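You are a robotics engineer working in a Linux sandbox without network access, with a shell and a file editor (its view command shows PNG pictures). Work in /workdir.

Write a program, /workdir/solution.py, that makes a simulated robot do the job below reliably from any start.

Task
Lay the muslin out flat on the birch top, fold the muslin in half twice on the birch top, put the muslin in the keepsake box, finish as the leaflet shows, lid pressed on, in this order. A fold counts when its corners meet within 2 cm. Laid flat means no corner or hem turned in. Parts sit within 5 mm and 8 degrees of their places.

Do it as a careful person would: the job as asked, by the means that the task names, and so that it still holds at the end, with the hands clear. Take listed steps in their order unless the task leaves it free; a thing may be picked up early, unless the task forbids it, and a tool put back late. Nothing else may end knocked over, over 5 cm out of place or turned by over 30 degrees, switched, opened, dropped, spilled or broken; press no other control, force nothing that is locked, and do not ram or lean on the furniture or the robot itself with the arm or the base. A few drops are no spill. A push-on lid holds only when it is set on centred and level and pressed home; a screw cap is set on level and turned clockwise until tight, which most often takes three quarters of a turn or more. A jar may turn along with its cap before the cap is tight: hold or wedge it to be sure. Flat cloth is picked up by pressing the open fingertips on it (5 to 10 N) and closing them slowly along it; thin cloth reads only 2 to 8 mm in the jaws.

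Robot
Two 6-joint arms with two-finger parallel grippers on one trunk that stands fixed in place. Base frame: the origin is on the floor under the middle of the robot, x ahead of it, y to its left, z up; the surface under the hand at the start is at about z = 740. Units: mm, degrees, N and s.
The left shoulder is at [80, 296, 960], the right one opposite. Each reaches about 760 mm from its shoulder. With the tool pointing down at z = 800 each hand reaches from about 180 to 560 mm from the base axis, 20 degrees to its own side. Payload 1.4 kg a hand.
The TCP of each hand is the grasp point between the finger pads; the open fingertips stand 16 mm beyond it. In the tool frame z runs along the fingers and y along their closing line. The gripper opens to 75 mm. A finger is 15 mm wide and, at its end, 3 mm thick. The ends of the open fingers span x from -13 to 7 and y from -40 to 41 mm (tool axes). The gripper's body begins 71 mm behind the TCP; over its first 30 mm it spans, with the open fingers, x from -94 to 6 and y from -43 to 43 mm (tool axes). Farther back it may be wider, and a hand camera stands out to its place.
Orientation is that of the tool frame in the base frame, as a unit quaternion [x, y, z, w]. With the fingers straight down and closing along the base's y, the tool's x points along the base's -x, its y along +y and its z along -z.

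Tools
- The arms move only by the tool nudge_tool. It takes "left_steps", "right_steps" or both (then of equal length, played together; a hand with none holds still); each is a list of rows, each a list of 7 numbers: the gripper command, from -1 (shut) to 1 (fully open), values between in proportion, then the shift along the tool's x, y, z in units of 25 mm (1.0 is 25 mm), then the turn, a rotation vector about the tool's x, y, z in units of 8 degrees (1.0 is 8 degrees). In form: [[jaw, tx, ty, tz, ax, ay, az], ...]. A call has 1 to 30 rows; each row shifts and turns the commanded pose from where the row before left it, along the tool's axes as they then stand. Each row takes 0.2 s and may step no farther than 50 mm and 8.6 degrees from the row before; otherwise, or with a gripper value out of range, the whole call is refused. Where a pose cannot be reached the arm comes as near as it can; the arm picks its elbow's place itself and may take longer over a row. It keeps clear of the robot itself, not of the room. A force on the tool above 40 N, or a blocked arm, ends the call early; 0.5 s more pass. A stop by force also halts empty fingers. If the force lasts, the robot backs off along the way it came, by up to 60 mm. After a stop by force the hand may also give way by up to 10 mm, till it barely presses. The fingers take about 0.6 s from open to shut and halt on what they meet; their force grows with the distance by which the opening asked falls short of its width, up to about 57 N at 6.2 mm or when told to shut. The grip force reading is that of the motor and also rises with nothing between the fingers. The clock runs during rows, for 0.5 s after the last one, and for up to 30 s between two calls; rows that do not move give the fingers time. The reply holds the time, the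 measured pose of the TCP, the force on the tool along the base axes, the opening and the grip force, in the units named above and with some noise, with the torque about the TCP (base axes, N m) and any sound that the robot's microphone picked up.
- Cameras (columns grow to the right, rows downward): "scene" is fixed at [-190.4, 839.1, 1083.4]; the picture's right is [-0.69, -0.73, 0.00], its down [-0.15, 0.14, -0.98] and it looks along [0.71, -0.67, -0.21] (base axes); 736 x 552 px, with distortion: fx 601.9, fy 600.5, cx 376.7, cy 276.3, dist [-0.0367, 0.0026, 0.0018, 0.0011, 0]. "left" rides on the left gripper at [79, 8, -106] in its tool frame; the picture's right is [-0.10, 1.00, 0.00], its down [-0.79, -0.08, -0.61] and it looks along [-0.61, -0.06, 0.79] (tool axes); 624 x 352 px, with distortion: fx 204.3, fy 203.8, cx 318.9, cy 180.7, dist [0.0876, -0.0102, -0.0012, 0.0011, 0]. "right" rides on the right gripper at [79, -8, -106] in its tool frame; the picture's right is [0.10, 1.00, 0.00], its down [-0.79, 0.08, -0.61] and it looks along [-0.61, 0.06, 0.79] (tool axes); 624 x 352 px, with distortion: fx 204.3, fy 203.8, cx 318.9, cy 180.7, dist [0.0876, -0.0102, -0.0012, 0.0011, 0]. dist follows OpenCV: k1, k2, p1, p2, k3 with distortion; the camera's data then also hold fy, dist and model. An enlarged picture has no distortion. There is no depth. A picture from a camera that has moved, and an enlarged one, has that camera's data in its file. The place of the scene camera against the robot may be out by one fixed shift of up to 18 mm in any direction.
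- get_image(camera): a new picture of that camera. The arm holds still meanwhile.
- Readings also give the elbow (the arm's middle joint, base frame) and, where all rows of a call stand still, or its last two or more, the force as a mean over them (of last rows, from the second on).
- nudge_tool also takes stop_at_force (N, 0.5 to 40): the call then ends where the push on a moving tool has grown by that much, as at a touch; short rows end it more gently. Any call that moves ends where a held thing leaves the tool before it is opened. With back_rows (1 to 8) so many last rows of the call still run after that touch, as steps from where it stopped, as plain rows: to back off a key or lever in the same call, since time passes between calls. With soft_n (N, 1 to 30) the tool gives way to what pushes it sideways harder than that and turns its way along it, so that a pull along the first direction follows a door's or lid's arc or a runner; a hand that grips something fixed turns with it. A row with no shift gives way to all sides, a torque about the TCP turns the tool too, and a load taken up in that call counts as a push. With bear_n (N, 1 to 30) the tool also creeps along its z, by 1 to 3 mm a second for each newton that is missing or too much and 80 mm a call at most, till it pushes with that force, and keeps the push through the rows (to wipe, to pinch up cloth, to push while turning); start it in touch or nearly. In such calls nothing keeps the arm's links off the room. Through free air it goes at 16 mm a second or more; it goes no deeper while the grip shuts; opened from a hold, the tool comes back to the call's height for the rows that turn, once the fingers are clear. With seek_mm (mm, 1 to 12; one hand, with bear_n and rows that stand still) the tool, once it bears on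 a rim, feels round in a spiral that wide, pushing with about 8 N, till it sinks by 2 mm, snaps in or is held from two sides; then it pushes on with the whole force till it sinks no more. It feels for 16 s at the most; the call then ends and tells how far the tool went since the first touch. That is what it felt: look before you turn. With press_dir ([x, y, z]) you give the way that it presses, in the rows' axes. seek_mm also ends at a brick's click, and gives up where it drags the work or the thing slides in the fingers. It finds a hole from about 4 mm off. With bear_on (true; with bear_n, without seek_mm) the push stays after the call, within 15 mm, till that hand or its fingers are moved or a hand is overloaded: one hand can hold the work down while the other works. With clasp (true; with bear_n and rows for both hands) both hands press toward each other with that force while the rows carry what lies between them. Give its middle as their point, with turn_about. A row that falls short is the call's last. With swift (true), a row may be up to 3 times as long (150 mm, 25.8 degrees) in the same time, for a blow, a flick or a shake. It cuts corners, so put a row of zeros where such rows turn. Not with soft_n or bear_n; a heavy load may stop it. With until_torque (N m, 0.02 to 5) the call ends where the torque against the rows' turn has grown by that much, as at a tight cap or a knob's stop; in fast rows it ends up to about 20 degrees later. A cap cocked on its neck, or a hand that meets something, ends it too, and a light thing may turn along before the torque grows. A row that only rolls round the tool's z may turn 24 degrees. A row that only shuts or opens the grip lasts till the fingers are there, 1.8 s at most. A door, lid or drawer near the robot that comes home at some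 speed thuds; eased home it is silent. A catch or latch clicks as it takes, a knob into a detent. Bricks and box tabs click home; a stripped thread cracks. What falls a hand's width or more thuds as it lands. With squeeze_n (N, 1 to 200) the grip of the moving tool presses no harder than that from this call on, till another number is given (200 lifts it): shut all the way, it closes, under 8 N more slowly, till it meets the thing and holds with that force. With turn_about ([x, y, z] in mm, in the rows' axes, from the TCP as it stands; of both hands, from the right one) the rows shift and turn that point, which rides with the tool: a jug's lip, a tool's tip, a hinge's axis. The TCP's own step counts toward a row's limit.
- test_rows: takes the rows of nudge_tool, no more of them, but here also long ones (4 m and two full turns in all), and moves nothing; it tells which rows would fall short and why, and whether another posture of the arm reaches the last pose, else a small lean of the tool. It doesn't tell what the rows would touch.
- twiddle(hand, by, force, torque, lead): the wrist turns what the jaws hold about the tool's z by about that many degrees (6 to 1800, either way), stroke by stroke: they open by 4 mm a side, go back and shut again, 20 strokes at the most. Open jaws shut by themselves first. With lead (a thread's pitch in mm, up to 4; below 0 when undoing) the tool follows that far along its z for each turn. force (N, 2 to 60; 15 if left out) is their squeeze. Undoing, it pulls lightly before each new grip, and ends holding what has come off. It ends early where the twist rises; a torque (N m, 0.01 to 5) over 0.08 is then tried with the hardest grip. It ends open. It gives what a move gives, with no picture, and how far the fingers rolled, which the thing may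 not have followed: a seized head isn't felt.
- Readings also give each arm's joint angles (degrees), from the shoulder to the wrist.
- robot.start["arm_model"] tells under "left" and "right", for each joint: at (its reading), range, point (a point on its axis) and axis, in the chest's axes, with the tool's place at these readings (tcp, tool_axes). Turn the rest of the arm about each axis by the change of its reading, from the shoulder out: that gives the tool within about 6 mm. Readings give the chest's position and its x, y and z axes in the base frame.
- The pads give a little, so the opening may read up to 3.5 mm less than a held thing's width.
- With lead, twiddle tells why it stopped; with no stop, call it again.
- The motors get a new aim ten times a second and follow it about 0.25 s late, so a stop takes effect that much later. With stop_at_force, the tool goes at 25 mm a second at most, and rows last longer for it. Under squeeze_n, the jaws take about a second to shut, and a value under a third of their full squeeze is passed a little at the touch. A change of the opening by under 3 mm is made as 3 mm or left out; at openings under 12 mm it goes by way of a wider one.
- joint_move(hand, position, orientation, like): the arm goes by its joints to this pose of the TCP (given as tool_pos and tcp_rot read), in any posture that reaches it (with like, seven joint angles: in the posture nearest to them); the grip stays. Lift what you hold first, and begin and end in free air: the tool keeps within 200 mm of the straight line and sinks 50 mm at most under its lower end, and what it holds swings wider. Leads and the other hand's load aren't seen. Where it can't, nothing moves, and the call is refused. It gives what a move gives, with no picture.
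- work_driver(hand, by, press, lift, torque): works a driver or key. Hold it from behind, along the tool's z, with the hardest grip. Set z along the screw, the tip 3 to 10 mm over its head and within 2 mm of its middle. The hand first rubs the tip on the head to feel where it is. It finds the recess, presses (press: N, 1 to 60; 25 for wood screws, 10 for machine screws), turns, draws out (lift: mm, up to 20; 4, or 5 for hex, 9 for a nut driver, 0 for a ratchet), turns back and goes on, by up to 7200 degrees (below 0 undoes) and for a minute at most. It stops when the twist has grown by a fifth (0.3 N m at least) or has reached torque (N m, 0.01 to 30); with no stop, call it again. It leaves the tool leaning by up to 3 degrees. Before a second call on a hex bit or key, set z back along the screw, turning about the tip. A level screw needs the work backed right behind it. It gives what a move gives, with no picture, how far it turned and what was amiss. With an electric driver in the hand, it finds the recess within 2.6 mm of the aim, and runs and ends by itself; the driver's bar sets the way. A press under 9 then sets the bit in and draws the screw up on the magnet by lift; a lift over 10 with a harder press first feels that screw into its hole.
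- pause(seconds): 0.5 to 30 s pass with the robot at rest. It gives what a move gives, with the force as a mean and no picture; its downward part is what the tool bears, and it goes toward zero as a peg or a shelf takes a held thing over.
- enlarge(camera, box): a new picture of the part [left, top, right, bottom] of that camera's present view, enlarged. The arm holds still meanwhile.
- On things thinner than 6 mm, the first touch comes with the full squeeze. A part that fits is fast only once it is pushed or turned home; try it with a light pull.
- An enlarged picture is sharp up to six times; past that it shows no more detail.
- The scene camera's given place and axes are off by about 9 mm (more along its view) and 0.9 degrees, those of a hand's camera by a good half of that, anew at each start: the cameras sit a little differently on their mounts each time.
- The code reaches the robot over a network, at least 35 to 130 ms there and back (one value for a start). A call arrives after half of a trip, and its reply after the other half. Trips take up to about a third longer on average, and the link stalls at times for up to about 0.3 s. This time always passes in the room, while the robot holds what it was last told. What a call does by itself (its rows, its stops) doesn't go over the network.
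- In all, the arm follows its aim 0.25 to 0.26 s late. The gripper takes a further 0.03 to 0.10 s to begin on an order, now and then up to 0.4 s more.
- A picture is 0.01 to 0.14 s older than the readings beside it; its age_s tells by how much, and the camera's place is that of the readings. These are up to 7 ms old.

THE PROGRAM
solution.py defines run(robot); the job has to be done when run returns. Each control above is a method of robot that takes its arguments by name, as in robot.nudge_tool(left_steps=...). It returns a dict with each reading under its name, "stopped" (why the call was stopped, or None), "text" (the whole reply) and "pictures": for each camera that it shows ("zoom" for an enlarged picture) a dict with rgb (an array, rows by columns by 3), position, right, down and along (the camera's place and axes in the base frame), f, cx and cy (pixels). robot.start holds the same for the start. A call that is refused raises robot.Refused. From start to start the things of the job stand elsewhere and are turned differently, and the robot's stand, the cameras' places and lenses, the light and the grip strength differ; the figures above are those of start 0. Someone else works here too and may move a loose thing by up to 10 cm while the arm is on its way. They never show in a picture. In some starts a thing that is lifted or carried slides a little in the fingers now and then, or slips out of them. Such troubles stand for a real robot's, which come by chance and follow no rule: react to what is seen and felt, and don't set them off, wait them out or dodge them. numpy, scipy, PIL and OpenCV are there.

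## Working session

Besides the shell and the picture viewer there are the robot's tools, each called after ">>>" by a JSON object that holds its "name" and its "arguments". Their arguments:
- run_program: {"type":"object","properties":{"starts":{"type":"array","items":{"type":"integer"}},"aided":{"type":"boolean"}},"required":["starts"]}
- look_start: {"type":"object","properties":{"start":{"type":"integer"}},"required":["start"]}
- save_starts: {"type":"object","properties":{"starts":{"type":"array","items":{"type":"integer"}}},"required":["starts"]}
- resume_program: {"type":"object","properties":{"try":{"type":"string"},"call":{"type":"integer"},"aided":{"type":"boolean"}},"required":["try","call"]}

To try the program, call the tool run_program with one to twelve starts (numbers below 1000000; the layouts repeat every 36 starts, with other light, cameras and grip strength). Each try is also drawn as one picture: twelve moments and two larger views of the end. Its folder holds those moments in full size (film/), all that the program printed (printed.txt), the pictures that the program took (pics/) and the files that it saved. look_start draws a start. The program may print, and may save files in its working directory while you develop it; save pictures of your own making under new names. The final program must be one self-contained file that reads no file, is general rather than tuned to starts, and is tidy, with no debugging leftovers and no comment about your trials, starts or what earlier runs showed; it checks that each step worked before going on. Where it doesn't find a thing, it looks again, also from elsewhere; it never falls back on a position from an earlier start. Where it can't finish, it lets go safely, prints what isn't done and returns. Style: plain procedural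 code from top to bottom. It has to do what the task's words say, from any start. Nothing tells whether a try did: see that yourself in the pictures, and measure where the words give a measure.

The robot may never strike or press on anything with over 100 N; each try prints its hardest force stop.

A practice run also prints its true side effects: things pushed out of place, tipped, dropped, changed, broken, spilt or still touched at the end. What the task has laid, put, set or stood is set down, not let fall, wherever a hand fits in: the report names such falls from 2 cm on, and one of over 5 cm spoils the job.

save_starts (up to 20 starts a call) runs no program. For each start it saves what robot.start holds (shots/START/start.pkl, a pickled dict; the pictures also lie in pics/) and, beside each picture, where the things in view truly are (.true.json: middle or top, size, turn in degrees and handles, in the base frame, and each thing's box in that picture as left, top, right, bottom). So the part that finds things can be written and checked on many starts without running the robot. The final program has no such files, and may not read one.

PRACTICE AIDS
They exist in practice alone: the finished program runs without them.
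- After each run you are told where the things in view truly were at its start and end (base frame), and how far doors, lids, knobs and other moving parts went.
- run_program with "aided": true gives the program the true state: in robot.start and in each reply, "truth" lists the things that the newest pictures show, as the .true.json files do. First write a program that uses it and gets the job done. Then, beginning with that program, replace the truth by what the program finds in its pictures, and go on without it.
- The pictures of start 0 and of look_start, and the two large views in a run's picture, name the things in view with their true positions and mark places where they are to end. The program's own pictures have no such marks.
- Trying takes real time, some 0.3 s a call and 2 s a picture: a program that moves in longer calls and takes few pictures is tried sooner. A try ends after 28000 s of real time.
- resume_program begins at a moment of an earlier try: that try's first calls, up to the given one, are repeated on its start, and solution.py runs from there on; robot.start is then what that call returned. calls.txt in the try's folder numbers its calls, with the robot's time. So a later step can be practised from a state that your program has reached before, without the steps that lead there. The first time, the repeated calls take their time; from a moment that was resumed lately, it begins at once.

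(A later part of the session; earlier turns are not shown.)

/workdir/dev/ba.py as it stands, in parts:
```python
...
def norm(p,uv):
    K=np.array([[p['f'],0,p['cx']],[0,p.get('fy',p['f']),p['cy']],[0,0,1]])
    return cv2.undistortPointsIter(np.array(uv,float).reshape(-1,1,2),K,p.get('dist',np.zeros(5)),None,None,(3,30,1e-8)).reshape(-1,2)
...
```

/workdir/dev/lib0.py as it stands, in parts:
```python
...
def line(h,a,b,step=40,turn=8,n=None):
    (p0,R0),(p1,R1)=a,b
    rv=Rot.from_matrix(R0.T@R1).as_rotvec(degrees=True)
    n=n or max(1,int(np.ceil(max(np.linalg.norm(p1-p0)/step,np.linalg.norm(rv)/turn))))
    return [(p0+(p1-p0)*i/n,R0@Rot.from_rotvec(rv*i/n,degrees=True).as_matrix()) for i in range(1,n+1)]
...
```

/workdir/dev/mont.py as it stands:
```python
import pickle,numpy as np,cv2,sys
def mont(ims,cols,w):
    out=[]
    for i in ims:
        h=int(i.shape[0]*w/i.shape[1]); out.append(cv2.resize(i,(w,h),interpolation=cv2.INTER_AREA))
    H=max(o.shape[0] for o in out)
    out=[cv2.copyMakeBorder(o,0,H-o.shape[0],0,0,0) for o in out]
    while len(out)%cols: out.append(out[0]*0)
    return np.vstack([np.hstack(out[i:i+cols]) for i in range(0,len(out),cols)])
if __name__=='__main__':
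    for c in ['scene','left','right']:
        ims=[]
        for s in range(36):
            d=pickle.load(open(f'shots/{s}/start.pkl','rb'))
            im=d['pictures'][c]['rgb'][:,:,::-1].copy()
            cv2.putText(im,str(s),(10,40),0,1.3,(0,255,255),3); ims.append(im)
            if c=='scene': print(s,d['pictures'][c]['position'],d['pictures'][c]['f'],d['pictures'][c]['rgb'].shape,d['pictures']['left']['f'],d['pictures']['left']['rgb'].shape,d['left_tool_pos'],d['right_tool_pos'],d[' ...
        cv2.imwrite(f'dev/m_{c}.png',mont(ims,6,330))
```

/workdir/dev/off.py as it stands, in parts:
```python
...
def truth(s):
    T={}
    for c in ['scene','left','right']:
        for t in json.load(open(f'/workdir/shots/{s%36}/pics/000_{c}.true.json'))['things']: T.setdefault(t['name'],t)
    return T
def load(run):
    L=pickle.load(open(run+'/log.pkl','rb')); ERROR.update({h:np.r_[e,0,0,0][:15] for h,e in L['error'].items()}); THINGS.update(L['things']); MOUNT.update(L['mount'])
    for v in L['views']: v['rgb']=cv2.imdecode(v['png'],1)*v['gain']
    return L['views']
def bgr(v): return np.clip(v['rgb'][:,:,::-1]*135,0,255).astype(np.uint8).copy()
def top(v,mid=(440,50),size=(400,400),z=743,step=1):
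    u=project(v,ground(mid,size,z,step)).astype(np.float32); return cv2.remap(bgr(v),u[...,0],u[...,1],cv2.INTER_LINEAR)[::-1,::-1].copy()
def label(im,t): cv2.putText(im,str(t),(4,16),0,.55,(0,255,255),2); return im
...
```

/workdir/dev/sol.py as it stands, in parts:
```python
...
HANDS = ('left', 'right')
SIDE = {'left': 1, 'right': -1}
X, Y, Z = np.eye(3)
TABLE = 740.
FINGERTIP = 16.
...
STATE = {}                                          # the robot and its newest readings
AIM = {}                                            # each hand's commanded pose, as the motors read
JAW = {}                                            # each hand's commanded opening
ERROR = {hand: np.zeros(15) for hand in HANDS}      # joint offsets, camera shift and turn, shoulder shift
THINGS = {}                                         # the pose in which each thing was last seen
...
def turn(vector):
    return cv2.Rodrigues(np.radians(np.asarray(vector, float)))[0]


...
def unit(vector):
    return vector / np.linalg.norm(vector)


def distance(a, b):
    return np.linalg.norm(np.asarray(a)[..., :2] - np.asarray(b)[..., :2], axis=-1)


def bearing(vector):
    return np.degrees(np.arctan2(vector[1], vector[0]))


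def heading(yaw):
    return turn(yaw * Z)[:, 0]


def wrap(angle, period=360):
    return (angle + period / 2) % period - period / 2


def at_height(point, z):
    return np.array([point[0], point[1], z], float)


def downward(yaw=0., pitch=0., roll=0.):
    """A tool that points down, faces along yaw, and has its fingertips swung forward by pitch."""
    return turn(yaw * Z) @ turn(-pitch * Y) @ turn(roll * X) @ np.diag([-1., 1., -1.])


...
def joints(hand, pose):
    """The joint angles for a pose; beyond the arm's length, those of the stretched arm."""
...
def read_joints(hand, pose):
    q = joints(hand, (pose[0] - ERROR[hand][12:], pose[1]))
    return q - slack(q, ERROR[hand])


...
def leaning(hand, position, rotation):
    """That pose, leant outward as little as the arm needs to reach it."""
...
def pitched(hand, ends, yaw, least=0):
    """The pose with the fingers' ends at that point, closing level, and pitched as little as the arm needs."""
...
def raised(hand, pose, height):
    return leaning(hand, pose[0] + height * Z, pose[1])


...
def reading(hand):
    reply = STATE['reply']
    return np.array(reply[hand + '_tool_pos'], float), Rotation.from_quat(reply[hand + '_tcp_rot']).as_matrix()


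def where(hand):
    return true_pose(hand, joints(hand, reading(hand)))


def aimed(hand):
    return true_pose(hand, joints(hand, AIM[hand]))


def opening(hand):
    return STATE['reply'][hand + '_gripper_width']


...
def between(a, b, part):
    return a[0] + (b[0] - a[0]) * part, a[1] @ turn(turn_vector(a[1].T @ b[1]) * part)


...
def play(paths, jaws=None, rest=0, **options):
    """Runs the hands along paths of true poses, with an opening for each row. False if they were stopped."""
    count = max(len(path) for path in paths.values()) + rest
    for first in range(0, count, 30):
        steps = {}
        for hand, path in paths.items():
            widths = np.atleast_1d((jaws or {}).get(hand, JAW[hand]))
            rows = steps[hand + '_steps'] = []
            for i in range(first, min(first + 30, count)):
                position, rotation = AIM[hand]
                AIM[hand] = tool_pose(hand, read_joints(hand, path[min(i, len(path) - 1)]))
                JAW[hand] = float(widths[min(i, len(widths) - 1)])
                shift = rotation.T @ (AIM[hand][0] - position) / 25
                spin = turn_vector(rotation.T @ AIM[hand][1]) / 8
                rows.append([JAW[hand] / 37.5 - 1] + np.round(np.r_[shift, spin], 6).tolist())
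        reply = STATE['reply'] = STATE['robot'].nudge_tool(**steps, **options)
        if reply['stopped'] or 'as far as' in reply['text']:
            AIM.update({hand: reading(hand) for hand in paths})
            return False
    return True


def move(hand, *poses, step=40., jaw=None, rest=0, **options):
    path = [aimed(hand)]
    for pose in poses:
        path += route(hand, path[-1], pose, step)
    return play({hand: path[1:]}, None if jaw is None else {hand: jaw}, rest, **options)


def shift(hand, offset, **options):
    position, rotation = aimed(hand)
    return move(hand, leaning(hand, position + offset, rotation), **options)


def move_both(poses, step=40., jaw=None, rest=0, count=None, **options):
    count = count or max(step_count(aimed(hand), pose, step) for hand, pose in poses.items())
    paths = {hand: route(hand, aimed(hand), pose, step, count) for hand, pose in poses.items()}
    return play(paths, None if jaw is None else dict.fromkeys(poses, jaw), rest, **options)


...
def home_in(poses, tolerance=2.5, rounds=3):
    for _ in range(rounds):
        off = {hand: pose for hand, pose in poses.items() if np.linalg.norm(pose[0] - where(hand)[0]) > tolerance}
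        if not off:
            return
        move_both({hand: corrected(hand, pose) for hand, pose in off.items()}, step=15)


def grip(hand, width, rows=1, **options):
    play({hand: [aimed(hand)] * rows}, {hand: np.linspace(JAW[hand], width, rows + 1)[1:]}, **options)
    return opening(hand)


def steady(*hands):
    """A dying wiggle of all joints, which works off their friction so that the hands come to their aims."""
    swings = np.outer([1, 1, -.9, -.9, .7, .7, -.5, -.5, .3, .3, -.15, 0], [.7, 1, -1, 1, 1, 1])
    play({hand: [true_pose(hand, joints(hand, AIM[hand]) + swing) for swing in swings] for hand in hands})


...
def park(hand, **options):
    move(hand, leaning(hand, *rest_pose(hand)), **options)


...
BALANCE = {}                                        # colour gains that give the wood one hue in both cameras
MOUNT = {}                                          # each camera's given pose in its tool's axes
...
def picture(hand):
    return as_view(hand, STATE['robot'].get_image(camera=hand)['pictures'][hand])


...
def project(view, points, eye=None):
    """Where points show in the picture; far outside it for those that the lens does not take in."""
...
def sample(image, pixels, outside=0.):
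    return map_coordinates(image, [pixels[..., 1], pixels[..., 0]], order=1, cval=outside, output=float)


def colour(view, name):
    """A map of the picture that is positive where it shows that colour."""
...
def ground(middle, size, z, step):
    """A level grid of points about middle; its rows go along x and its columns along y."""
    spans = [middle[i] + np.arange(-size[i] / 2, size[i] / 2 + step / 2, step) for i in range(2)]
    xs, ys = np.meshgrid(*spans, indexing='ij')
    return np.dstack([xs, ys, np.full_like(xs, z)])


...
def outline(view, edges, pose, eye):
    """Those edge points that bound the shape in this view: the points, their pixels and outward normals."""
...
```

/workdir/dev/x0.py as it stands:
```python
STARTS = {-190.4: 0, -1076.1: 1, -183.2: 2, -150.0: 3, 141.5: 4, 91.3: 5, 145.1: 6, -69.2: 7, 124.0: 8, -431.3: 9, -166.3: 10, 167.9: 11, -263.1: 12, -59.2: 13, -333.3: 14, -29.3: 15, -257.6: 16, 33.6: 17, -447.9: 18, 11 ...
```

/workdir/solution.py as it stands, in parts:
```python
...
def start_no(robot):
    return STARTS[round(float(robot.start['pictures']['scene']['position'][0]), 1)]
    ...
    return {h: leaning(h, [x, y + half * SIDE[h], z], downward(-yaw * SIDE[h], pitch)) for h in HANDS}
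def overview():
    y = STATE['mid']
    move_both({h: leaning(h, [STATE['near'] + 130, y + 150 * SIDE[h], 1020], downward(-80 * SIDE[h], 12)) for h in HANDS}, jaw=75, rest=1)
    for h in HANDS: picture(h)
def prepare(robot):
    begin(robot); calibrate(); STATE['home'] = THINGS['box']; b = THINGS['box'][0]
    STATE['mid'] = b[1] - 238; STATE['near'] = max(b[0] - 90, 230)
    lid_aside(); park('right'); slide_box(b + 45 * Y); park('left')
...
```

View /workdir/dev/a.png

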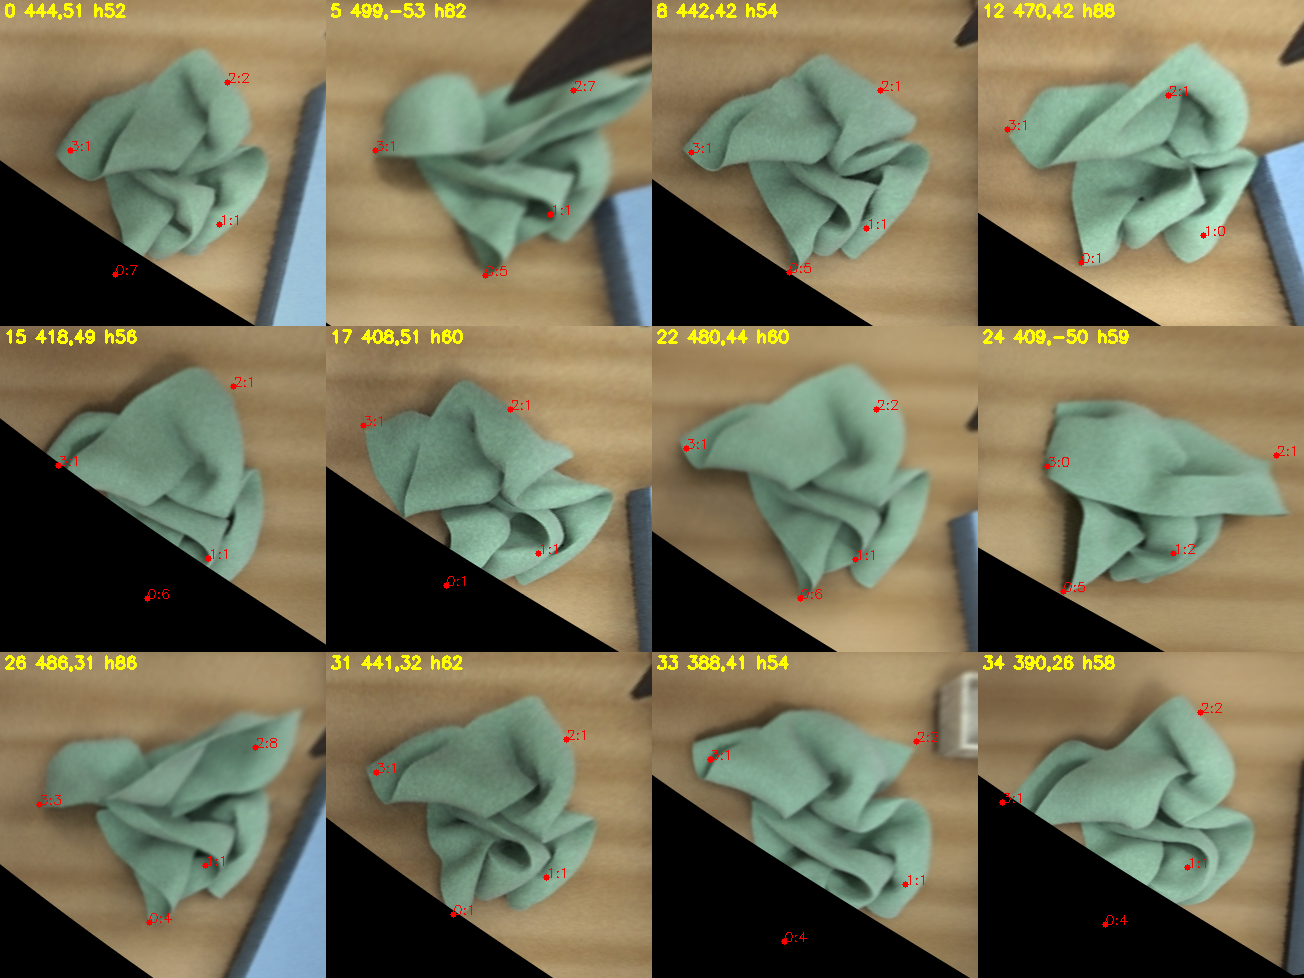

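```bash
cd /workdir/dev && grep -v muslin ../runs/012_start0/out.txt | sed -n '1,18p' | cut -c1-330; grep -h " down " ../runs/012_start{26,29,12,22}/out.txt | cut -c1-140; cat > t9.py <<'E'
from off import *
ims=[]
for s in (26,12,0):
    V=load(f'../runs/012_start{s}')
    P=[v for v in V if 'pinch' in v['tag']][-4:]
    for v in P:
        im=bgr(v)[60:330,170:470]; ims.append(label(im.copy(),f"{s} {v['hand']} {v['call']}"))
cv2.imwrite('a.png',mont(ims,4,330))
E
OMP_NUM_THREADS=1 python3 t9.py
```

```text
[36 t50]   lid held right [ 373.5 -149.2  784.2] aim [ 372.  -150.6  782.8] F [1.87, 0.73, 1.19] w 26.4 56.8
[39 t54]   lid down right [ 313.3 -244.4  787.1] aim [ 310.7 -246.9  779.7] F [-0.3, -0.7, 8.0] w 26.4 56.9
[41 t56] lid [ 309.9 -244.   786. ] [ 316. -242.  769.] -90.0
[46 t62]   box held left [366.3 213.8 812.5] aim [364.7 214.  808. ] F [0.86, 0.11, 2.0] w 2.5 57.1
[52 t68] box [377.1 357.4 740.1] [374. 357. 775.]
[53 t69] variant 0
[57 t75]   down left [454.7 112.2 757.9] aim [448.9 112.4 736.6] F [-0.5, -0.4, 7.4] w 44.6 0.1
[59 t84]   shut left [462.5 110.6 757.7] aim [448.9 112.4 736.6] F [-1.4, 0.6, 7.1] w 4.3 6.6
[60 t86]   up left [455.  112.9 759.7] aim [448.9 112.4 761.6] F [2.1, -1.5, -1.2] w 1.9 56.8
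[68 t95]   down right [366.7 113.4 754.3] aim [363.2 110.6 737.1] F [-2.5, -5.4, 5.0] w 44.6 0.4
[70 t98]   shut right [368.2 111.6 754.6] aim [363.2 110.6 737.1] F [-2.0, -2.9, 4.4] w 1.9 56.7
[71 t99]   up right [365.4 107.6 756.3] aim [363.2 110.5 762.1] F [-1.0, -2.0, -1.2] w 1.9 57.7
[89 t118]   !! ['stops so far: 1, the hardest at 40 N', 'stopped in row 3 (right hand): the force on the tool passed its limit at 40 N (the readings are from after the stop); the commanded pose is now the measured one']
[89 t119]   down left [296.  193.6 756.6] aim [296.  193.6 756.6] F [0.3, -0.1, -0.4] w 41.9 0.0
[90 t119]   down right [291.7 -26.2 755.1] aim [291.7 -26.2 755.1] F [0.5, -0.3, 1.2] w 41.9 0.0
[92 t119]   !! ['stops so far: 1, the hardest at 40 N']
[92 t128]   shut left [296.8 193.6 756.6] aim [296.  193.6 756.6] F [1.1, -1.3, 0.4] w 2.2 57.1
[92 t128]   shut right [291.3 -26.2 755.3] aim [291.7 -26.2 755.1] F [0.7, 0.6, 0.1] w 1.9 57.3
[39 t54]   lid down right [ 312.1 -242.3  786.5] aim [ 309.6 -244.6  778.4] F [-0.3, -0.1, 7.3] w 26.4 56.7
[58 t77]   down left [496.1 115.6 754.6] aim [507.1 103.9 754.6] F [-2.6, 1.6, 5.7] w 44.4 0.2
[68 t96]   down right [389.6  66.4 755.8] aim [385.2  64.  736. ] F [-5.3, -4.7, 6.3] w 44.8 0.0
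[90 t121]   down left [288.6 199.8 755.6] aim [299.6 188.5 756.9] F [-4.4, 0.7, 18.7] w 41.2 0.0
[91 t121]   down right [288.2 -27.3 756.2] aim [284.8 -29.7 737.3] F [-2.8, -2.3, 10.4] w 41.6 0.0
[40 t57]   lid down right [ 311.6 -242.8  787. ] aim [ 309.9 -243.1  778.7] F [-0.1, 1.2, 7.1] w 26.5 52.5
[57 t78]   down left [505.5 126.4 755.9] aim [499.5 126.4 736.4] F [1.8, -0.6, 5.0] w 44.8 0.0
[67 t91]   down right [399.5  47.8 754. ] aim [395.6  46.2 736.4] F [-0.3, 0.2, 5.6] w 44.5 0.3
[88 t116]   down left [517.9 191.6 755.7] aim [514.  192.8 738.9] F [4.5, -1.1, 6.1] w 41.8 0.4
[89 t116]   down right [526.9 -30.9 755.1] aim [522.6 -31.8 737.2] F [-6.9, -3.3, 5.3] w 41.6 0.1
[39 t53]   lid down right [ 311.  -242.3  785.5] aim [ 309.1 -242.7  777.9] F [-1.1, 0.5, 7.4] w 26.6 58.1
[57 t74]   down left [497.4 134.9 754.2] aim [490.7 135.7 736. ] F [-4.3, 2.3, 5.2] w 44.5 0.0
[68 t90]   down right [376.6 105.7 754.5] aim [373.2 102.8 738.5] F [-0.4, -1.2, 5.0] w 44.6 0.2
[89 t120]   down left [525.3 181.7 754.7] aim [518.3 182.1 736. ] F [0.5, 0.3, 5.6] w 41.8 0.1
[90 t120]   down right [545.6 -13.6 754.2] aim [542.2 -17.5 736.8] F [3.7, 1.9, 4.7] w 41.8 0.3
[39 t55]   lid down right [ 311.3 -224.3  784.6] aim [ 309.7 -225.   777.7] F [-0.1, 0.1, 4.8] w 26.6 50.0
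[57 t77]   down left [510.7 133.9 757.2] aim [505.1 134.4 735.7] F [1.7, -0.9, 5.2] w 44.5 0.0
[67 t90]   down right [389.8 105.9 753.6] aim [386.7 103.4 738.6] F [-0.9, -3.1, 5.6] w 44.5 0.2
[89 t125]   down left [528.2 202.  757.6] aim [524.8 199.5 736.1] F [-1.4, 0.3, 5.6] w 41.9 0.5
[90 t125]   down right [550.5 -27.8 754. ] aim [547.7 -32.6 741.2] F [0.2, 0.3, 3.3] w 41.8 0.1
```

View /workdir/dev/a.png

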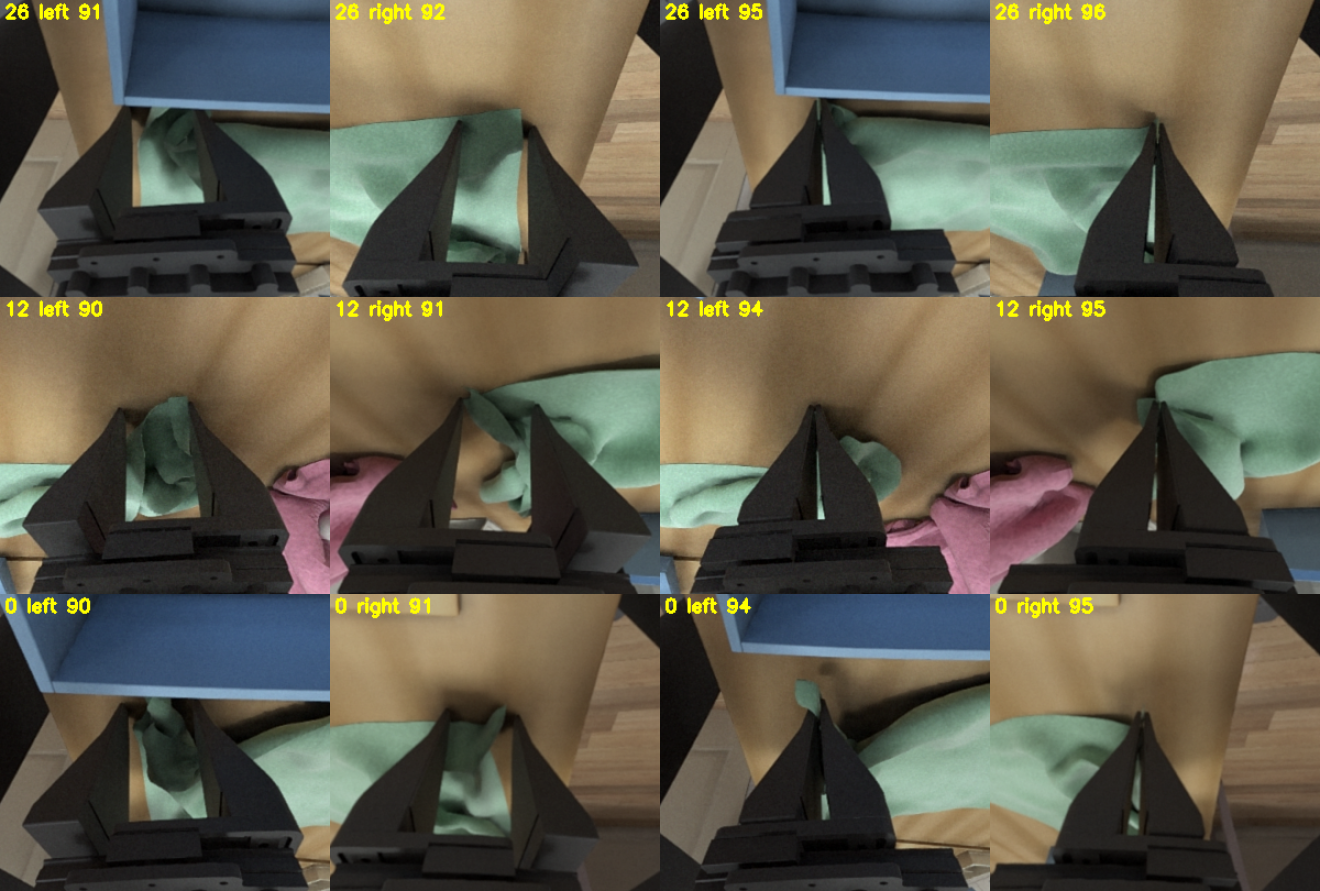

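```bash
cd /workdir/dev && sed -n '1,8p' ../runs/012_start26/out.txt | cut -c1-400;  sed -n '1,9p' ../runs/011_start26/out.txt | cut -c1-400; grep -h "!!" ../runs/01[012]_start*/out.txt | grep -v "stops so far[^']*'\]" | sed 's/^\[[0-9]* t[0-9]*\]//' | sed 's/[0-9.]\+/N/g' | sort | uniq -c | sort -rn | cut -c1-420; cat > t9.py <<'E'
from off import *
V=load('../runs/012_start26'); print(ERROR['left'])
for p in [(366,214,808),(366,259,808),(366,259,858)]:
    print(read_joints('left',(np.array(p,float),downward(0,0))))
E
python3 t9.py
```

```text
[37 t51]   lid held right [ 387.3 -153.9  786.6] aim [ 384.9 -153.2  782.6] F [-0.55, -0.63, 2.15] w 26.4 56.6
[39 t54]   lid down right [ 312.1 -242.3  786.5] aim [ 309.6 -244.6  778.4] F [-0.3, -0.1, 7.3] w 26.4 56.7
[41 t56] lid [ 309.7 -244.6  786.4] [ 312. -242.  769.] 90.0
[46 t62]   box held left [367.1 213.4 811.3] aim [364.4 213.4 807.8] F [0.56, -0.04, 2.34] w 2.4 57.4
[51 t66]   !! ["left hand out of reach, approached as far as the arm can: row 1 (row 1: the arm can't take that pose from this posture; short by 0.0 mm and 4.0 degrees)"]
[52 t68] box [376.4 361.1 739.9] [373. 358. 775.]
[53 t70] variant 0
[53 t70] pre muslin [[399, 41, 744], [445, -4, 741], [539, -44, 748], [494, 129, 743]] 0.21 826.0
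[37 t52]   lid held right [ 386.4 -153.6  786.8] aim [ 384.5 -153.2  782.5] F [-0.62, -0.28, 1.63] w 26.4 56.9
[39 t55]   lid down right [ 312.4 -243.1  786.8] aim [ 309.7 -244.6  778.4] F [0.7, 0.7, 6.2] w 26.4 56.5
[41 t58] lid [ 309.8 -244.6  786.4] [ 313. -242.  769.] 90.0
[46 t63]   box held left [366.6 213.7 811.1] aim [364.5 213.5 807.9] F [-1.0, 0.41, 1.99] w 2.4 57.0
[51 t67]   !! ["left hand out of reach, approached as far as the arm can: row 1 (row 1: the arm can't take that pose from this posture; short by 0.0 mm and 3.0 degrees)"]
[52 t69] box [378.3 359.7 739.9] [376. 357. 775.]
[52 t69] variant 0
[52 t69] pre muslin [[399, 41, 744], [445, -4, 741], [539, -44, 748], [494, 129, 743]] 0.21 826.0
[57 t77]   down left [495.8 115.5 754.5] aim [507.4 106.4 753.1] F [-3.5, 1.2, 7.8] w 44.4 0.2
     27    !! ['head pan, tilt: [N, N]']
      3    !! ["left hand out of reach, approached as far as the arm can: row N (row N: the arm can't take that pose from this posture; short by N mm and N degrees)"]
      2    !! ['the right forearm leant on something, up to N N']
      1    !! ['stops so far: N, the hardest at N N', 'stopped in row N (right hand): the force on the tool passed its limit at N N (the readings are from after the stop); the commanded pose is now the measured one']
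      1    !! ['stops so far: N', 'stopped in row N (left hand): the arm was blocked (hand on the other arm); the commanded pose is now the measured one']
      1    !! ['stops so far: N', 'stopped in row N (left hand): the arm was blocked (arm near the other arm); the commanded pose is now the measured one']
      1    !! ['stopped in row N (right hand): the held thing left the tool; the commanded pose is now the measured one']
      1    !! ['stopped in row N (left hand): the held thing left the tool; the commanded pose is now the measured one']
      1    !! ['left hand out of reach, approached as far as the arm can: row N (row N: the arm would meet the other arm; short by N mm and N degrees)', 'right hand out of reach, approached as far as the arm can: row N (row N: the arm would meet the other arm; short by N mm and N degrees)', 'stops so far: N', 'stopped in row N (left hand): the arm was blocked (hand on the other arm); the commanded pose is now the mea
[ 0.1  0.2 -0.3  2.2 -0.1  0.6  0.2  3.3 -7.5 -0.6 -0.2  0.2 10.8 -0.4  0.1]
[-14.3  27.7 110.8  38.9   0.1 -14.8]
[ -7.   26.2 113.1  38.1   0.1  -7.5]
[ -7.   20.6 108.1  48.6   0.1  -7.5]
```

```bash
cd /workdir/dev
cat > t9.py <<'E'
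from off import *
for h,p in [('right',(526,-41)),('right',(545,-41)),('left',(526,195)),('left',(526,95)),('right',(526,-141)),('left',(340,-45)),('left',(340,-145)),('left',(470,-45))]:
    out=[]
    for yaw in (0,45,60,70,80,90):
        q=pitched(h,at_height(p,TABLE),-yaw*SIDE[h],0)
        out.append(None if q is None else round(np.degrees(np.arccos(-q[1][2,2]))))
    print(h,p,out)
for s in (0,26,33,5):
    T=truth(s); print(s,{k:v['centre'] for k,v in T.items()})
print(truth(0)['muslin'])
E
python3 t9.py
```

```text
right (526, -41) [14, 14, 14, 14, 14, 16]
right (545, -41) [18, 16, 18, 18, 20, 24]
left (526, 195) [0, 0, 0, 0, 0, 0]
left (526, 95) [8, 8, 8, 6, 6, 4]
right (526, -141) [4, 4, 2, 0, 0, 0]
left (340, -45) [0, 0, 0, 0, 0, 0]
left (340, -145) [12, 12, 12, 12, 12, 12]
left (470, -45) [14, 14, 14, 14, 14, 16]Traceback (most recent call last):
  File "/workdir/dev/t9.py", line 9, in <module>
    T=truth(s); print(s,{k:v['centre'] for k,v in T.items()})
                           ~^^^^^^^^^^
KeyError: 'centre'
```

```bash
cd /workdir && python3 - <<'E'
import re
s=open('src/p1_arm.py').read()
old="""        if reply['stopped'] or 'as far as' in reply['text']:
            AIM.update({hand: reading(hand) for hand in paths})
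            return False
    return True
"""
new="""        if reply['stopped'] or 'as far as' in reply['text']:
            for hand in paths:
                AIM[hand] = reading(hand)
                if not reply['stopped']:
                    renew_aim(hand)
            return False
    return True


def renew_aim(hand):
    \"\"\"Gives the robot the hand's aim outright, after rows that it could not follow to their end.\"\"\"
    try:
        STATE['reply'] = STATE['robot'].joint_move(hand=hand, position=AIM[hand][0].tolist(),
                                                   orientation=Rotation.from_matrix(AIM[hand][1]).as_quat().tolist())
    except STATE['robot'].Refused:
        pass
"""
assert old in s
open('src/p1_arm.py','w').write(s.replace(old,new))
E
cat > dev/dbg.py <<'E'


# ================= development layer
import pickle, time, traceback
np.set_printoptions(precision=1, suppress=True, linewidth=220)
DBG = {'views': [], 'calls': 0, 'truth': {}, 'marks': {}}
def say(*a):
    if 'out' not in DBG: DBG['out'] = open('out.txt', 'w')
    print(f"[{DBG['calls']} t{STATE['reply']['time_s']:.0f}]", *a, file=DBG['out'], flush=True)
def callers(): return [f.name for f in traceback.extract_stack() if f.name not in ('<module>', 'run', 'main', 'call', 'callers', 'as_view', 'picture', '<listcomp>', 'play')][-5:]
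class Proxy:
    def __init__(self, robot): self.robot = robot; self.start = robot.start; self.Refused = robot.Refused; self.note(robot.start)
    def note(self, r):
        if 'truth' in r: DBG['truth'].update({t['name']: t for t in r['truth']})
    def __getattr__(self, name):
        def call(**k):
            try: r = getattr(self.robot, name)(**k)
            except self.Refused as e: say('  REFUSED', name, str(e)[:200], callers()); raise
            DBG['calls'] += 1; self.note(r)
            if name in ('nudge_tool', 'joint_move', 'pause'):
                odd = [l[:230] for l in r['text'].split('\n') if not l.startswith(('left_', 'right_', 'chest', 'time_s', 'truth', 'head', 'stops so far')) and 'joints allow' not in l]
                if odd: say('  !!', name, odd, callers(), *[(h, joints(h, AIM[h]), np.array(r[h + '_joint angles'])) for h in HANDS if h + '_steps' in k])
            return r
        return call
_as_view = as_view
def as_view(hand, shot):
    v = _as_view(hand, shot)
    DBG['views'].append(dict({k: w for k, w in v.items() if k != 'rgb'}, png=cv2.imencode('.png', shot['rgb'])[1], gain=BALANCE[hand], call=DBG['calls'],
        tag=callers(), truth=dict(DBG['truth']), things=dict(THINGS), jaw=JAW.get(hand), t=STATE['reply']['time_s']))
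    return v
def muslin(tag=''):
    m = DBG['truth'].get('muslin', {})
    say(tag, 'muslin', ' '.join(f'({c[0]:.0f},{c[1]:.0f},{c[2] - 740:.0f})' for c in m.get('own_corners', [])), m.get('lies_open'), m.get('top_z'), {k: v for k, v in m.items() if 'fold' in k})
    return np.array(m.get('own_corners'))
def state(hand, tag=''):
    r = STATE['reply']; say(' ', tag, hand, where(hand)[0], 'aim', aimed(hand)[0], 'F', r.get(hand + '_mean force', r[hand + '_wrist_force']), 'w', opening(hand), r[hand + '_grip_force'])
def mark(name):
    DBG['marks'][name] = pickle.dumps(dict(call=DBG['calls'], AIM=AIM, JAW=JAW, ERROR=ERROR, THINGS=THINGS, BALANCE=BALANCE, MOUNT=MOUNT, STATE={k: v for k, v in STATE.items() if k not in ('robot', 'reply')})); say('MARK', name)
def restore(robot, blob):
    d = pickle.loads(blob); STATE.update(robot=robot, reply=robot.start)
    for k in ('AIM', 'JAW', 'ERROR', 'THINGS', 'BALANCE', 'MOUNT', 'STATE'): globals()[k].update(d[k])
def run(robot):
    t = time.time()
    try: main(Proxy(robot))
    except Exception: say(traceback.format_exc()); print('EXC', traceback.format_exc().split('\n')[-2])
    finally:
        say('end; real', round(time.time() - t))
        pickle.dump(dict(views=DBG['views'], error=ERROR, things=THINGS, mount=MOUNT, marks=DBG['marks'], state={k: v for k, v in STATE.items() if k not in ('robot', 'reply')}, extra=DBG.get('extra')), open('log.pkl', 'wb'))
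E
cat > dev/c1.py <<'E'
SIZE = 270.
def cloth_views():
    move_both({h: leaning(h, [STATE['near'] + 130, STATE['mid'] + 150 * SIDE[h], 1020], downward(-80 * SIDE[h], 12)) for h in HANDS}, jaw=75, rest=2)
    return [picture(h) for h in HANDS]
def cloth_outline(views, middle, z=TABLE + 2):
    grid = ground(middle, (600, 700), z, 1.5)
    pixels = [project(view, grid) for view in views]
    green, wood = (np.any([sample(colour(view, name), at) > 0 for view, at in zip(views, pixels)], 0) for name in ('green', 'wood'))
    mask = cv2.morphologyEx(np.uint8(green & ~wood), cv2.MORPH_OPEN, np.ones((3, 3), np.uint8))
    cells = max(cv2.findContours(mask, cv2.RETR_EXTERNAL, cv2.CHAIN_APPROX_NONE)[0], key=cv2.contourArea)[:, 0]
    points = grid[cells[:, 1], cells[:, 0], :2]
    points = (points + np.roll(points, 1, 0) + np.roll(points, -1, 0)) / 3
    run = np.r_[0, np.cumsum(distance(points[1:], points[:-1]))]
    return np.stack([np.interp(np.arange(0, run[-1], 2), run, points[:, i]) for i in range(2)], 1)
def area(outline): return cv2.contourArea(np.float32(outline))
def tips(outline):
    def angles(k):
        a, b = ((np.roll(outline, s, 0) - outline) @ [1, 1j] for s in (k, -k))
        return np.degrees(np.angle(a / b)) % 360, np.angle(a / abs(a) + b / abs(b), deg=True)
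    (wide, inward), (fine, _) = angles(15), angles(5)
    if np.median(wide) > 180 or np.mean(wide) > 180: wide, fine = 360 - wide, 360 - fine
    both = wide + fine
    least = np.min([np.roll(both, s) for s in range(-12, 13)], 0)
    return [dict(at=outline[i], inward=inward[i], blunt=max(0, wide[i] - 95) / 20 + max(0, fine[i] - 110) / 20, wide=wide[i], fine=fine[i]) for i in np.nonzero((both == least) & (wide < 135))[0]]
def flatness(outline):
    rect = cv2.minAreaRect(np.float32(outline)); corners = cv2.boxPoints(rect)
    return min(rect[1]), max(rect[1]), area(outline) / rect[1][0] / rect[1][1], max(distance(outline, c).min() for c in corners)
def ordered_corners(outline):
    rect = cv2.minAreaRect(np.float32(outline)); yaw = wrap(rect[2], 90)
    return {(far, hand): outline[np.argmax(outline @ (turn(yaw * Z) @ [far, SIDE[hand], 0])[:2])] for far in (-1, 1) for hand in HANDS}
def edge_spots(ends, far, along=18, inside=14, splay=10):
    e = unit(ends['left'] - ends['right']); n = np.array([e[1], -e[0]]) * -far
    return {h: (ends[h] - SIDE[h] * along * e + inside * n, bearing(-SIDE[h] * e) + splay * SIDE[h], 8) for h in HANDS}
def best_edge(outline, bias):
    T = tips(outline); options = []
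    for a in T:
        for b in T:
            e = a['at'] - b['at']; d = np.linalg.norm(e)
            if not 190 < d < 300 or abs(bearing(e) - 90) > 50: continue
            share = np.mean((outline - a['at']) @ [e[1], -e[0]] / d > 0); depth = (outline - a['at']) @ [e[1], -e[0]] / d
            far = -1 if depth.max() > -depth.min() else 1
            ends = {'left': a['at'], 'right': b['at']}; spots = edge_spots(ends, far)
            if any(pitched(h, at_height(p, TABLE), yaw, least) is None for h, (p, yaw, least) in spots.items()): continue
            cost = abs(d - SIZE) / 30 + a['blunt'] + b['blunt'] + min(depth.max(), -depth.min()) / 30 + bias[far]
            options.append((cost, far, ends))
    return min(options, key=lambda o: o[0]) if options else None
def pinch(spots, width=42, deep=13, rows=8, pic=False, keep=None):
    poses = {}
    for h, (p, yaw, least) in spots.items():
        options = [q for q in (pitched(h, at_height(p, TABLE), a, least) for a in ((yaw,) if len(spots) > 1 else (yaw, yaw + 180))) if q]
        if not options: say('no pose', h, p, yaw); return False
        poses[h] = min(options, key=lambda q: 100 * q[1][2, 2] + abs(read_joints(h, q)[5]) / 100)
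    move_both({h: raised(h, p, 85) for h, p in poses.items()}, jaw=width)
    near = {h: (p[0] + 16 * Z, p[1]) for h, p in poses.items()}
    move_both(near, step=25); home_in(near, 3, 2)
    move_both({h: (aimed(h)[0] - (16 + deep) * Z, aimed(h)[1]) for h in poses}, step=6)
    for h in poses:
        state(h, 'down')
        if pic: picture(h)
    w = np.linspace(width, 0, rows + 1)[1:]
    play({h: [(aimed(h)[0] + .8 * (i % 2) * Z + (0 if keep is None else keep * min(i / rows, 1)), aimed(h)[1]) for i in range(1, rows + 3)] for h in poses}, dict.fromkeys(poses, w))
    move_both({h: (aimed(h)[0] + (deep + 12) * Z, aimed(h)[1]) for h in poses}, step=12)
    for h in poses:
        state(h, 'up')
        if pic: picture(h)
    if all(opening(h) > .5 for h in poses): return True
    move_both({h: aimed(h) for h in poses}, jaw=60, rest=2); move_both({h: raised(h, aimed(h), 90) for h in poses}); say('PINCH FAILED')
def pair(x, z, half, tilt=0, pitch=8):
    return {h: leaning(h, [x, STATE['mid'] + half * SIDE[h], z], turn(tilt * Y) @ downward(-80 * SIDE[h], pitch)) for h in HANDS}
def let_go(poses, back):
    move_both({h: aimed(h) for h in poses}, jaw=75, rest=2)
    move_both({h: leaning(h, aimed(h)[0] + back + 100 * Z, aimed(h)[1]) for h in poses}, step=30)
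def lay(height, tilt):
    x0 = STATE['near']; robot = STATE['robot']
    half = min(distance(where('left')[0], where('right')[0]) / 2, 112)
    move_both({h: raised(h, aimed(h), 60) for h in HANDS})
    move_both(pair(x0 + 115, 900, half)); move_both(pair(x0 + 115, 1030, half), rest=1)
    while half < 125:
        half += 7; move_both(pair(x0 + 115, 1030, half))
        lag = 2 * half - distance(where('left')[0], where('right')[0])
        if lag > 16: break
    say('half', half, 'lag', lag, opening('left'), opening('right')); muslin('hang'); robot.get_image(camera='scene')
    half -= lag / 2 - 2
    prof = [(0, 990), (25, 965), (55, 950), (90, 940), (125, 927), (160, 910), (195, 888), (225, 862), (255, 832), (280, 802), (300, 782), (318, 756 + height)]
    move_both(pair(x0 + 325, 1010, half))
    P = [pair(x0 + 325 - d, z, half, tilt * d / 318) for d, z in prof]
    play({h: [p[h] for p in P] for h in HANDS}, rest=1); muslin('laid'); state('left'); state('right')
    let_go(HANDS, 0 * X); muslin('released')
def opener(outline, side, across):
    h = 'left'
    tip = min(tips(outline), key=lambda t: t['wide'] + t['fine'] + .25 * t['at'][0]); say('tip', tip)
    park('right')
    if not pinch({h: (tip['at'] + 14 * heading(tip['inward'])[:2], tip['inward'] + 90 * across, 0)}, pic=True): return
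    a = np.array([STATE['near'] + 290, STATE['mid'] - 110 * side, 0]); b = np.array([STATE['near'], STATE['mid'] + 110 * side, 0])
    yaw = bearing(-aimed(h)[1][:, 0]); change = wrap(bearing(a - b) - tip['inward']); say('yaw', yaw, change)
    yaw = np.clip(yaw + change, -110, 60)
    shift(h, 120 * Z); move(h, leaning(h, at_height((a + b) / 2, 1090), downward(yaw)), rest=2); muslin('hang1'); STATE['robot'].get_image(camera='scene')
    prof = [(0, 1070), (.1, 1030), (.25, 990), (.4, 960), (.55, 920), (.7, 870), (.85, 815), (1, 772)]
    move(h, *[leaning(h, at_height(a + (b - a) * f, z), downward(yaw)) for f, z in prof], rest=1); muslin('laid1')
    let_go([h], 0 * X); muslin('released1')
def look(tag):
    views = cloth_views(); o = cloth_outline(views, (STATE['near'] + 130, STATE['mid'])); muslin('look ' + tag)
    say('   area %.2f' % (area(o) / SIZE ** 2), 'flat', np.round(flatness(o), 2).tolist()); return o
def is_flat(o):
    lo, hi, fill, gap = flatness(o); return lo > 255 and fill > .95 and gap < 12
def flatten(first, height, tilt):
    bias = {-1: 0, 1: .7}; last = None
    for n in range(6):
        o = look(str(n))
        if is_flat(o): return o
        if last and area(o) < last[1] + 2000 and area(o) < .85 * SIZE ** 2: bias[last[0]] += 1.5
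        edge = best_edge(o, bias); say('edge', edge)
        if edge is None or (n == 0 and first): opener(o, *(first or (-1, 0))); last = None; continue
        last = edge[1], area(o)
        if pinch(edge_spots(edge[2], edge[1])): lay(height, tilt)
def arc(start, end, top, count=14):
    return [start + (end - start) * (1 - np.cos(np.pi * f)) / 2 + top * np.sin(np.pi * f) * Z for f in np.arange(1, count + 1) / count]
def fold1(o, height, tilt, short):
    C = ordered_corners(o); say('corners', C)
    spots = edge_spots({h: C[1, h] for h in HANDS}, 1)
    if not pinch(spots, pic=True): return
    muslin('f1 pinched'); goal = edge_spots({h: C[-1, h] for h in HANDS}, -1, inside=short); paths = {}
    for h in HANDS:
        p0, r0 = aimed(h); r1 = turn(tilt * Y * -1) @ downward(goal[h][1], 8)
        p1 = at_height(goal[h][0] + 12 * X[:2], TABLE + height) - r1 @ [0, 0, FINGERTIP]
        paths[h] = [leaning(h, p, between((p0, r0), (p1, r1), (i + 1) / 14)[1]) for i, p in enumerate(arc(p0, p1, 65))]
    play({h: paths[h][:9] for h in HANDS}); muslin('f1 mid'); [picture(h) for h in HANDS]; STATE['robot'].get_image(camera='scene')
    play({h: paths[h][9:] for h in HANDS}); home_in({h: paths[h][-1] for h in HANDS}, 3, 1); muslin('f1 end'); state('left'); state('right'); [picture(h) for h in HANDS]
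    let_go(HANDS, 0 * X); muslin('f1 released'); return look('f1')
def fold2(o, height, tilt, short):
    h = 'left'; rect = cv2.minAreaRect(np.float32(o)); yaw = wrap(rect[2], 90); u, v = heading(yaw)[:2], heading(yaw + 90)[:2]; m = np.array(rect[0]); L = max(rect[1])
    park('right')
    if not pinch({h: (m - (L / 2 - 14) * v, yaw, 0)}, pic=True): return
    muslin('f2 pinched'); p0, r0 = aimed(h); r1 = turn(-tilt * X) @ downward(yaw)
    p1 = at_height(m + (L / 2 - short - 12) * v, TABLE + height + 4) - r1 @ [0, 0, FINGERTIP]
    path = [leaning(h, p, between((p0, r0), (p1, r1), (i + 1) / 14)[1]) for i, p in enumerate(arc(p0, p1, 65))]
    play({h: path[:9]}); muslin('f2 mid'); picture(h); STATE['robot'].get_image(camera='scene')
    play({h: path[9:]}); home_in({h: path[-1]}, 3, 1); muslin('f2 end'); state(h); picture(h)
    let_go([h], 0 * X); muslin('f2 released'); return look('f2')
def to_box(o, inside):
    h = 'left'; rect = cv2.minAreaRect(np.float32(o)); yaw = wrap(rect[2], 90); v = heading(yaw + 90)[:2]; m = np.array(rect[0]); L = np.ptp(o @ v)
    park('right')
    if not pinch({h: (m - (L / 2 - inside) * v, yaw, 0)}, pic=True, width=50): return
    muslin('b pinched'); b = THINGS['box'][0]
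    move(h, (at_height(m, 880), downward()), (at_height(m, 970), downward()), step=25, rest=2); muslin('b hang'); STATE['robot'].get_image(camera='scene')
    move(h, (at_height(b + [-25, 40, 0], 970), downward()), step=30); 
    prof = [(40, 900), (35, 870), (20, 845), (-5, 815), (-30, 790), (-50, 775)]
    move(h, *[(at_height(b + [-25, min(50, y + inside - 20), 0], z), downward()) for y, z in prof], step=20, rest=1); muslin('b laid'); state(h)
    grip(h, 60, 2); shift(h, 130 * Z); muslin('b released'); move(h, (at_height(b + [40, 0, 0], 960), downward()), rest=1); picture(h)
E
cat > dev/e8.py <<'E'
exec_c1 = 1
def main(robot):
    s = start_no(robot); prepare(robot); i = [0, 8, 12, 22, 26, 31, 29, 1, 5, 15, 33, 24].index(s)
    for h in HANDS:
        steady(h); a = joints(h, reading(h)) - joints(h, AIM[h]); renew_aim(h); steady(h); say('sync', h, a, joints(h, reading(h)) - joints(h, AIM[h]))
    first = [(-1, 0), (1, 0), (-1, 1), None][i % 4]; height, tilt = [(8, 0), (22, 0), (22, 25)][i % 3]; say('variant', first, height, tilt)
    o = flatten(first, height, tilt)
    if o is None: return
    mark('flat'); o = fold1(o, height, tilt, 22)
    if o is None: return
    mark('f1'); o = fold2(o, height, tilt, 22)
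    if o is None: return
    mark('f2'); to_box(o, [20, 65][i % 2])
E
cat > dev/mk.sh <<'E'
cd /workdir; cat src/p[1-8]*.py > dev/sol.py; F=""; for n in "$@"; do F="$F dev/$n.py"; done; cat dev/sol.py dev/dbg.py dev/x0.py $F > solution.py; python3 -m py_compile solution.py; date
E
bash dev/mk.sh x1 c1 e8; cd dev; cat > t9.py <<'E'
from off import *
exec(open('c1.py').read())
ims=[]
for s in (26,29,22,12,0):
    V=load(f'../runs/012_start{s}')
    O=[v for v in V if 'overview' in v['tag']]
    for k in (0,2):
        o=cloth_outline(O[k:k+2],(415,77)); im=top(O[k],(420,80),(400,400))
        px=lambda p:(int(200-(p[1]-80)),int(200-(p[0]-420)))
        for p in o: cv2.circle(im,px(p),1,(0,0,255),-1)
        for t in tips(o): cv2.circle(im,px(t['at']),5,(255,0,0),1); cv2.putText(im,f"{t['wide']:.0f}/{t['fine']:.0f}",px(t['at']+20*heading(t['inward'])[:2]),0,.45,(255,0,0),1)
        e=best_edge(o,{-1:0,1:.7})
        if e: cv2.line(im,px(e[2]['left']),px(e[2]['right']),(0,255,255),1)
        ims.append(label(im,f"{s} {area(o)/270**2:.2f} {O[k]['truth']['muslin']['lies_open']} "+str(np.round(flatness(o),2))))
cv2.imwrite('a.png',mont(ims,4,340))
E
OMP_NUM_THREADS=1 python3 t9.py
```

```text
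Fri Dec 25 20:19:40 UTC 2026
```

View /workdir/dev/a.png

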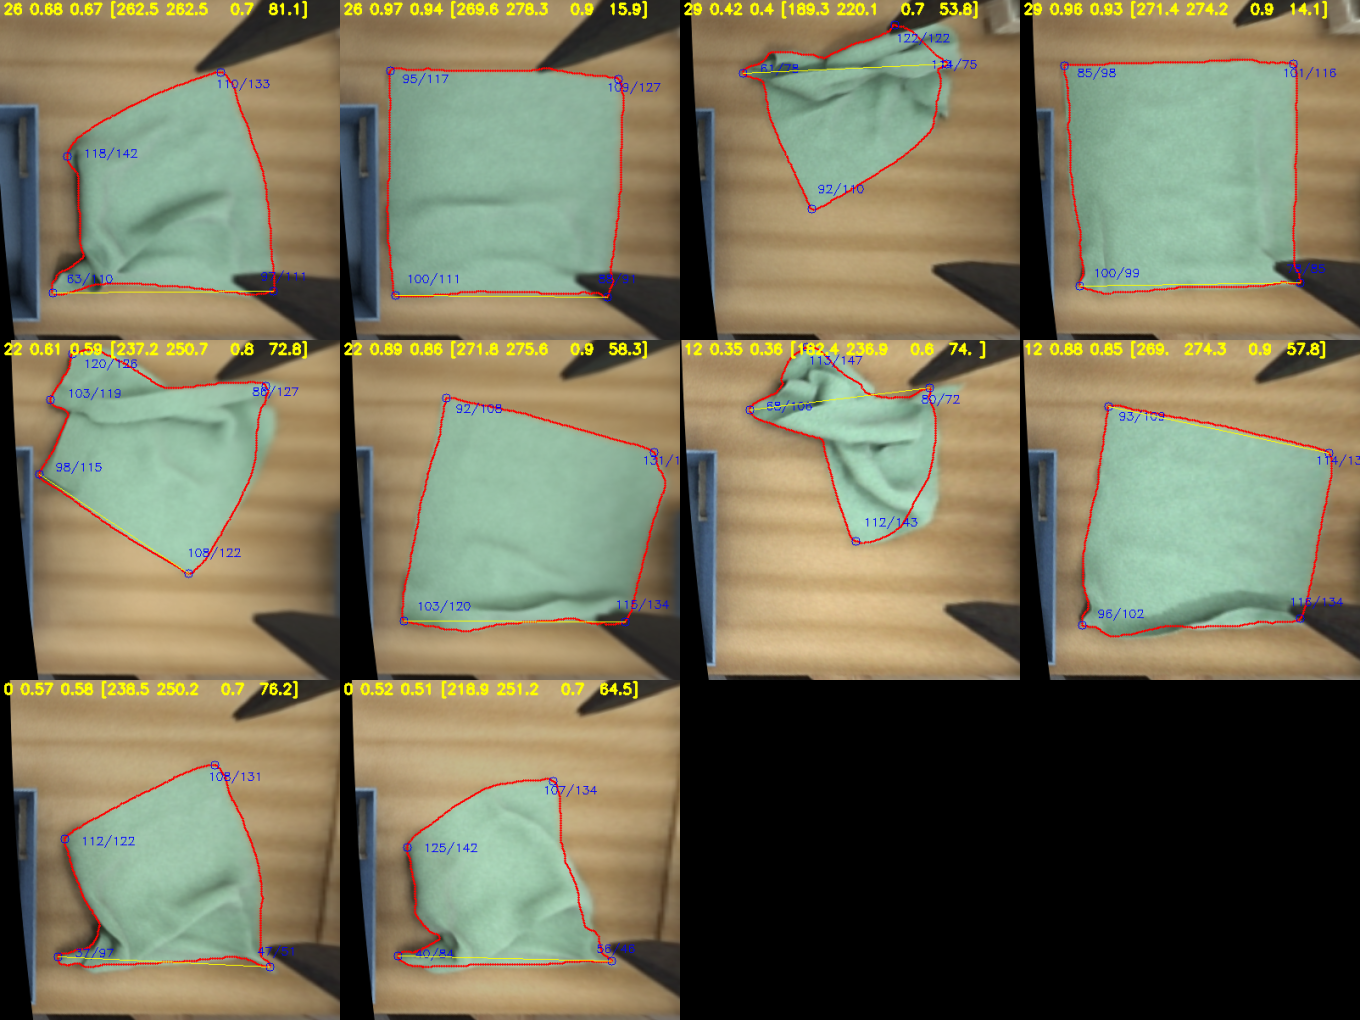

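```bash
cd /workdir && sed -i 's/max(0, wide\[i\] - 95) \/ 20 + max(0, fine\[i\] - 110) \/ 20/max(0, wide[i] - 100) \/ 20 + max(0, fine[i] - 120) \/ 20/; s/return lo > 255 and fill > .95 and gap < 12/return lo > 260 and fill > .935 and gap < 17/' dev/c1.py && bash dev/mk.sh x1 c1 e8
```

```text
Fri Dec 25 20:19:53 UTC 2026
```

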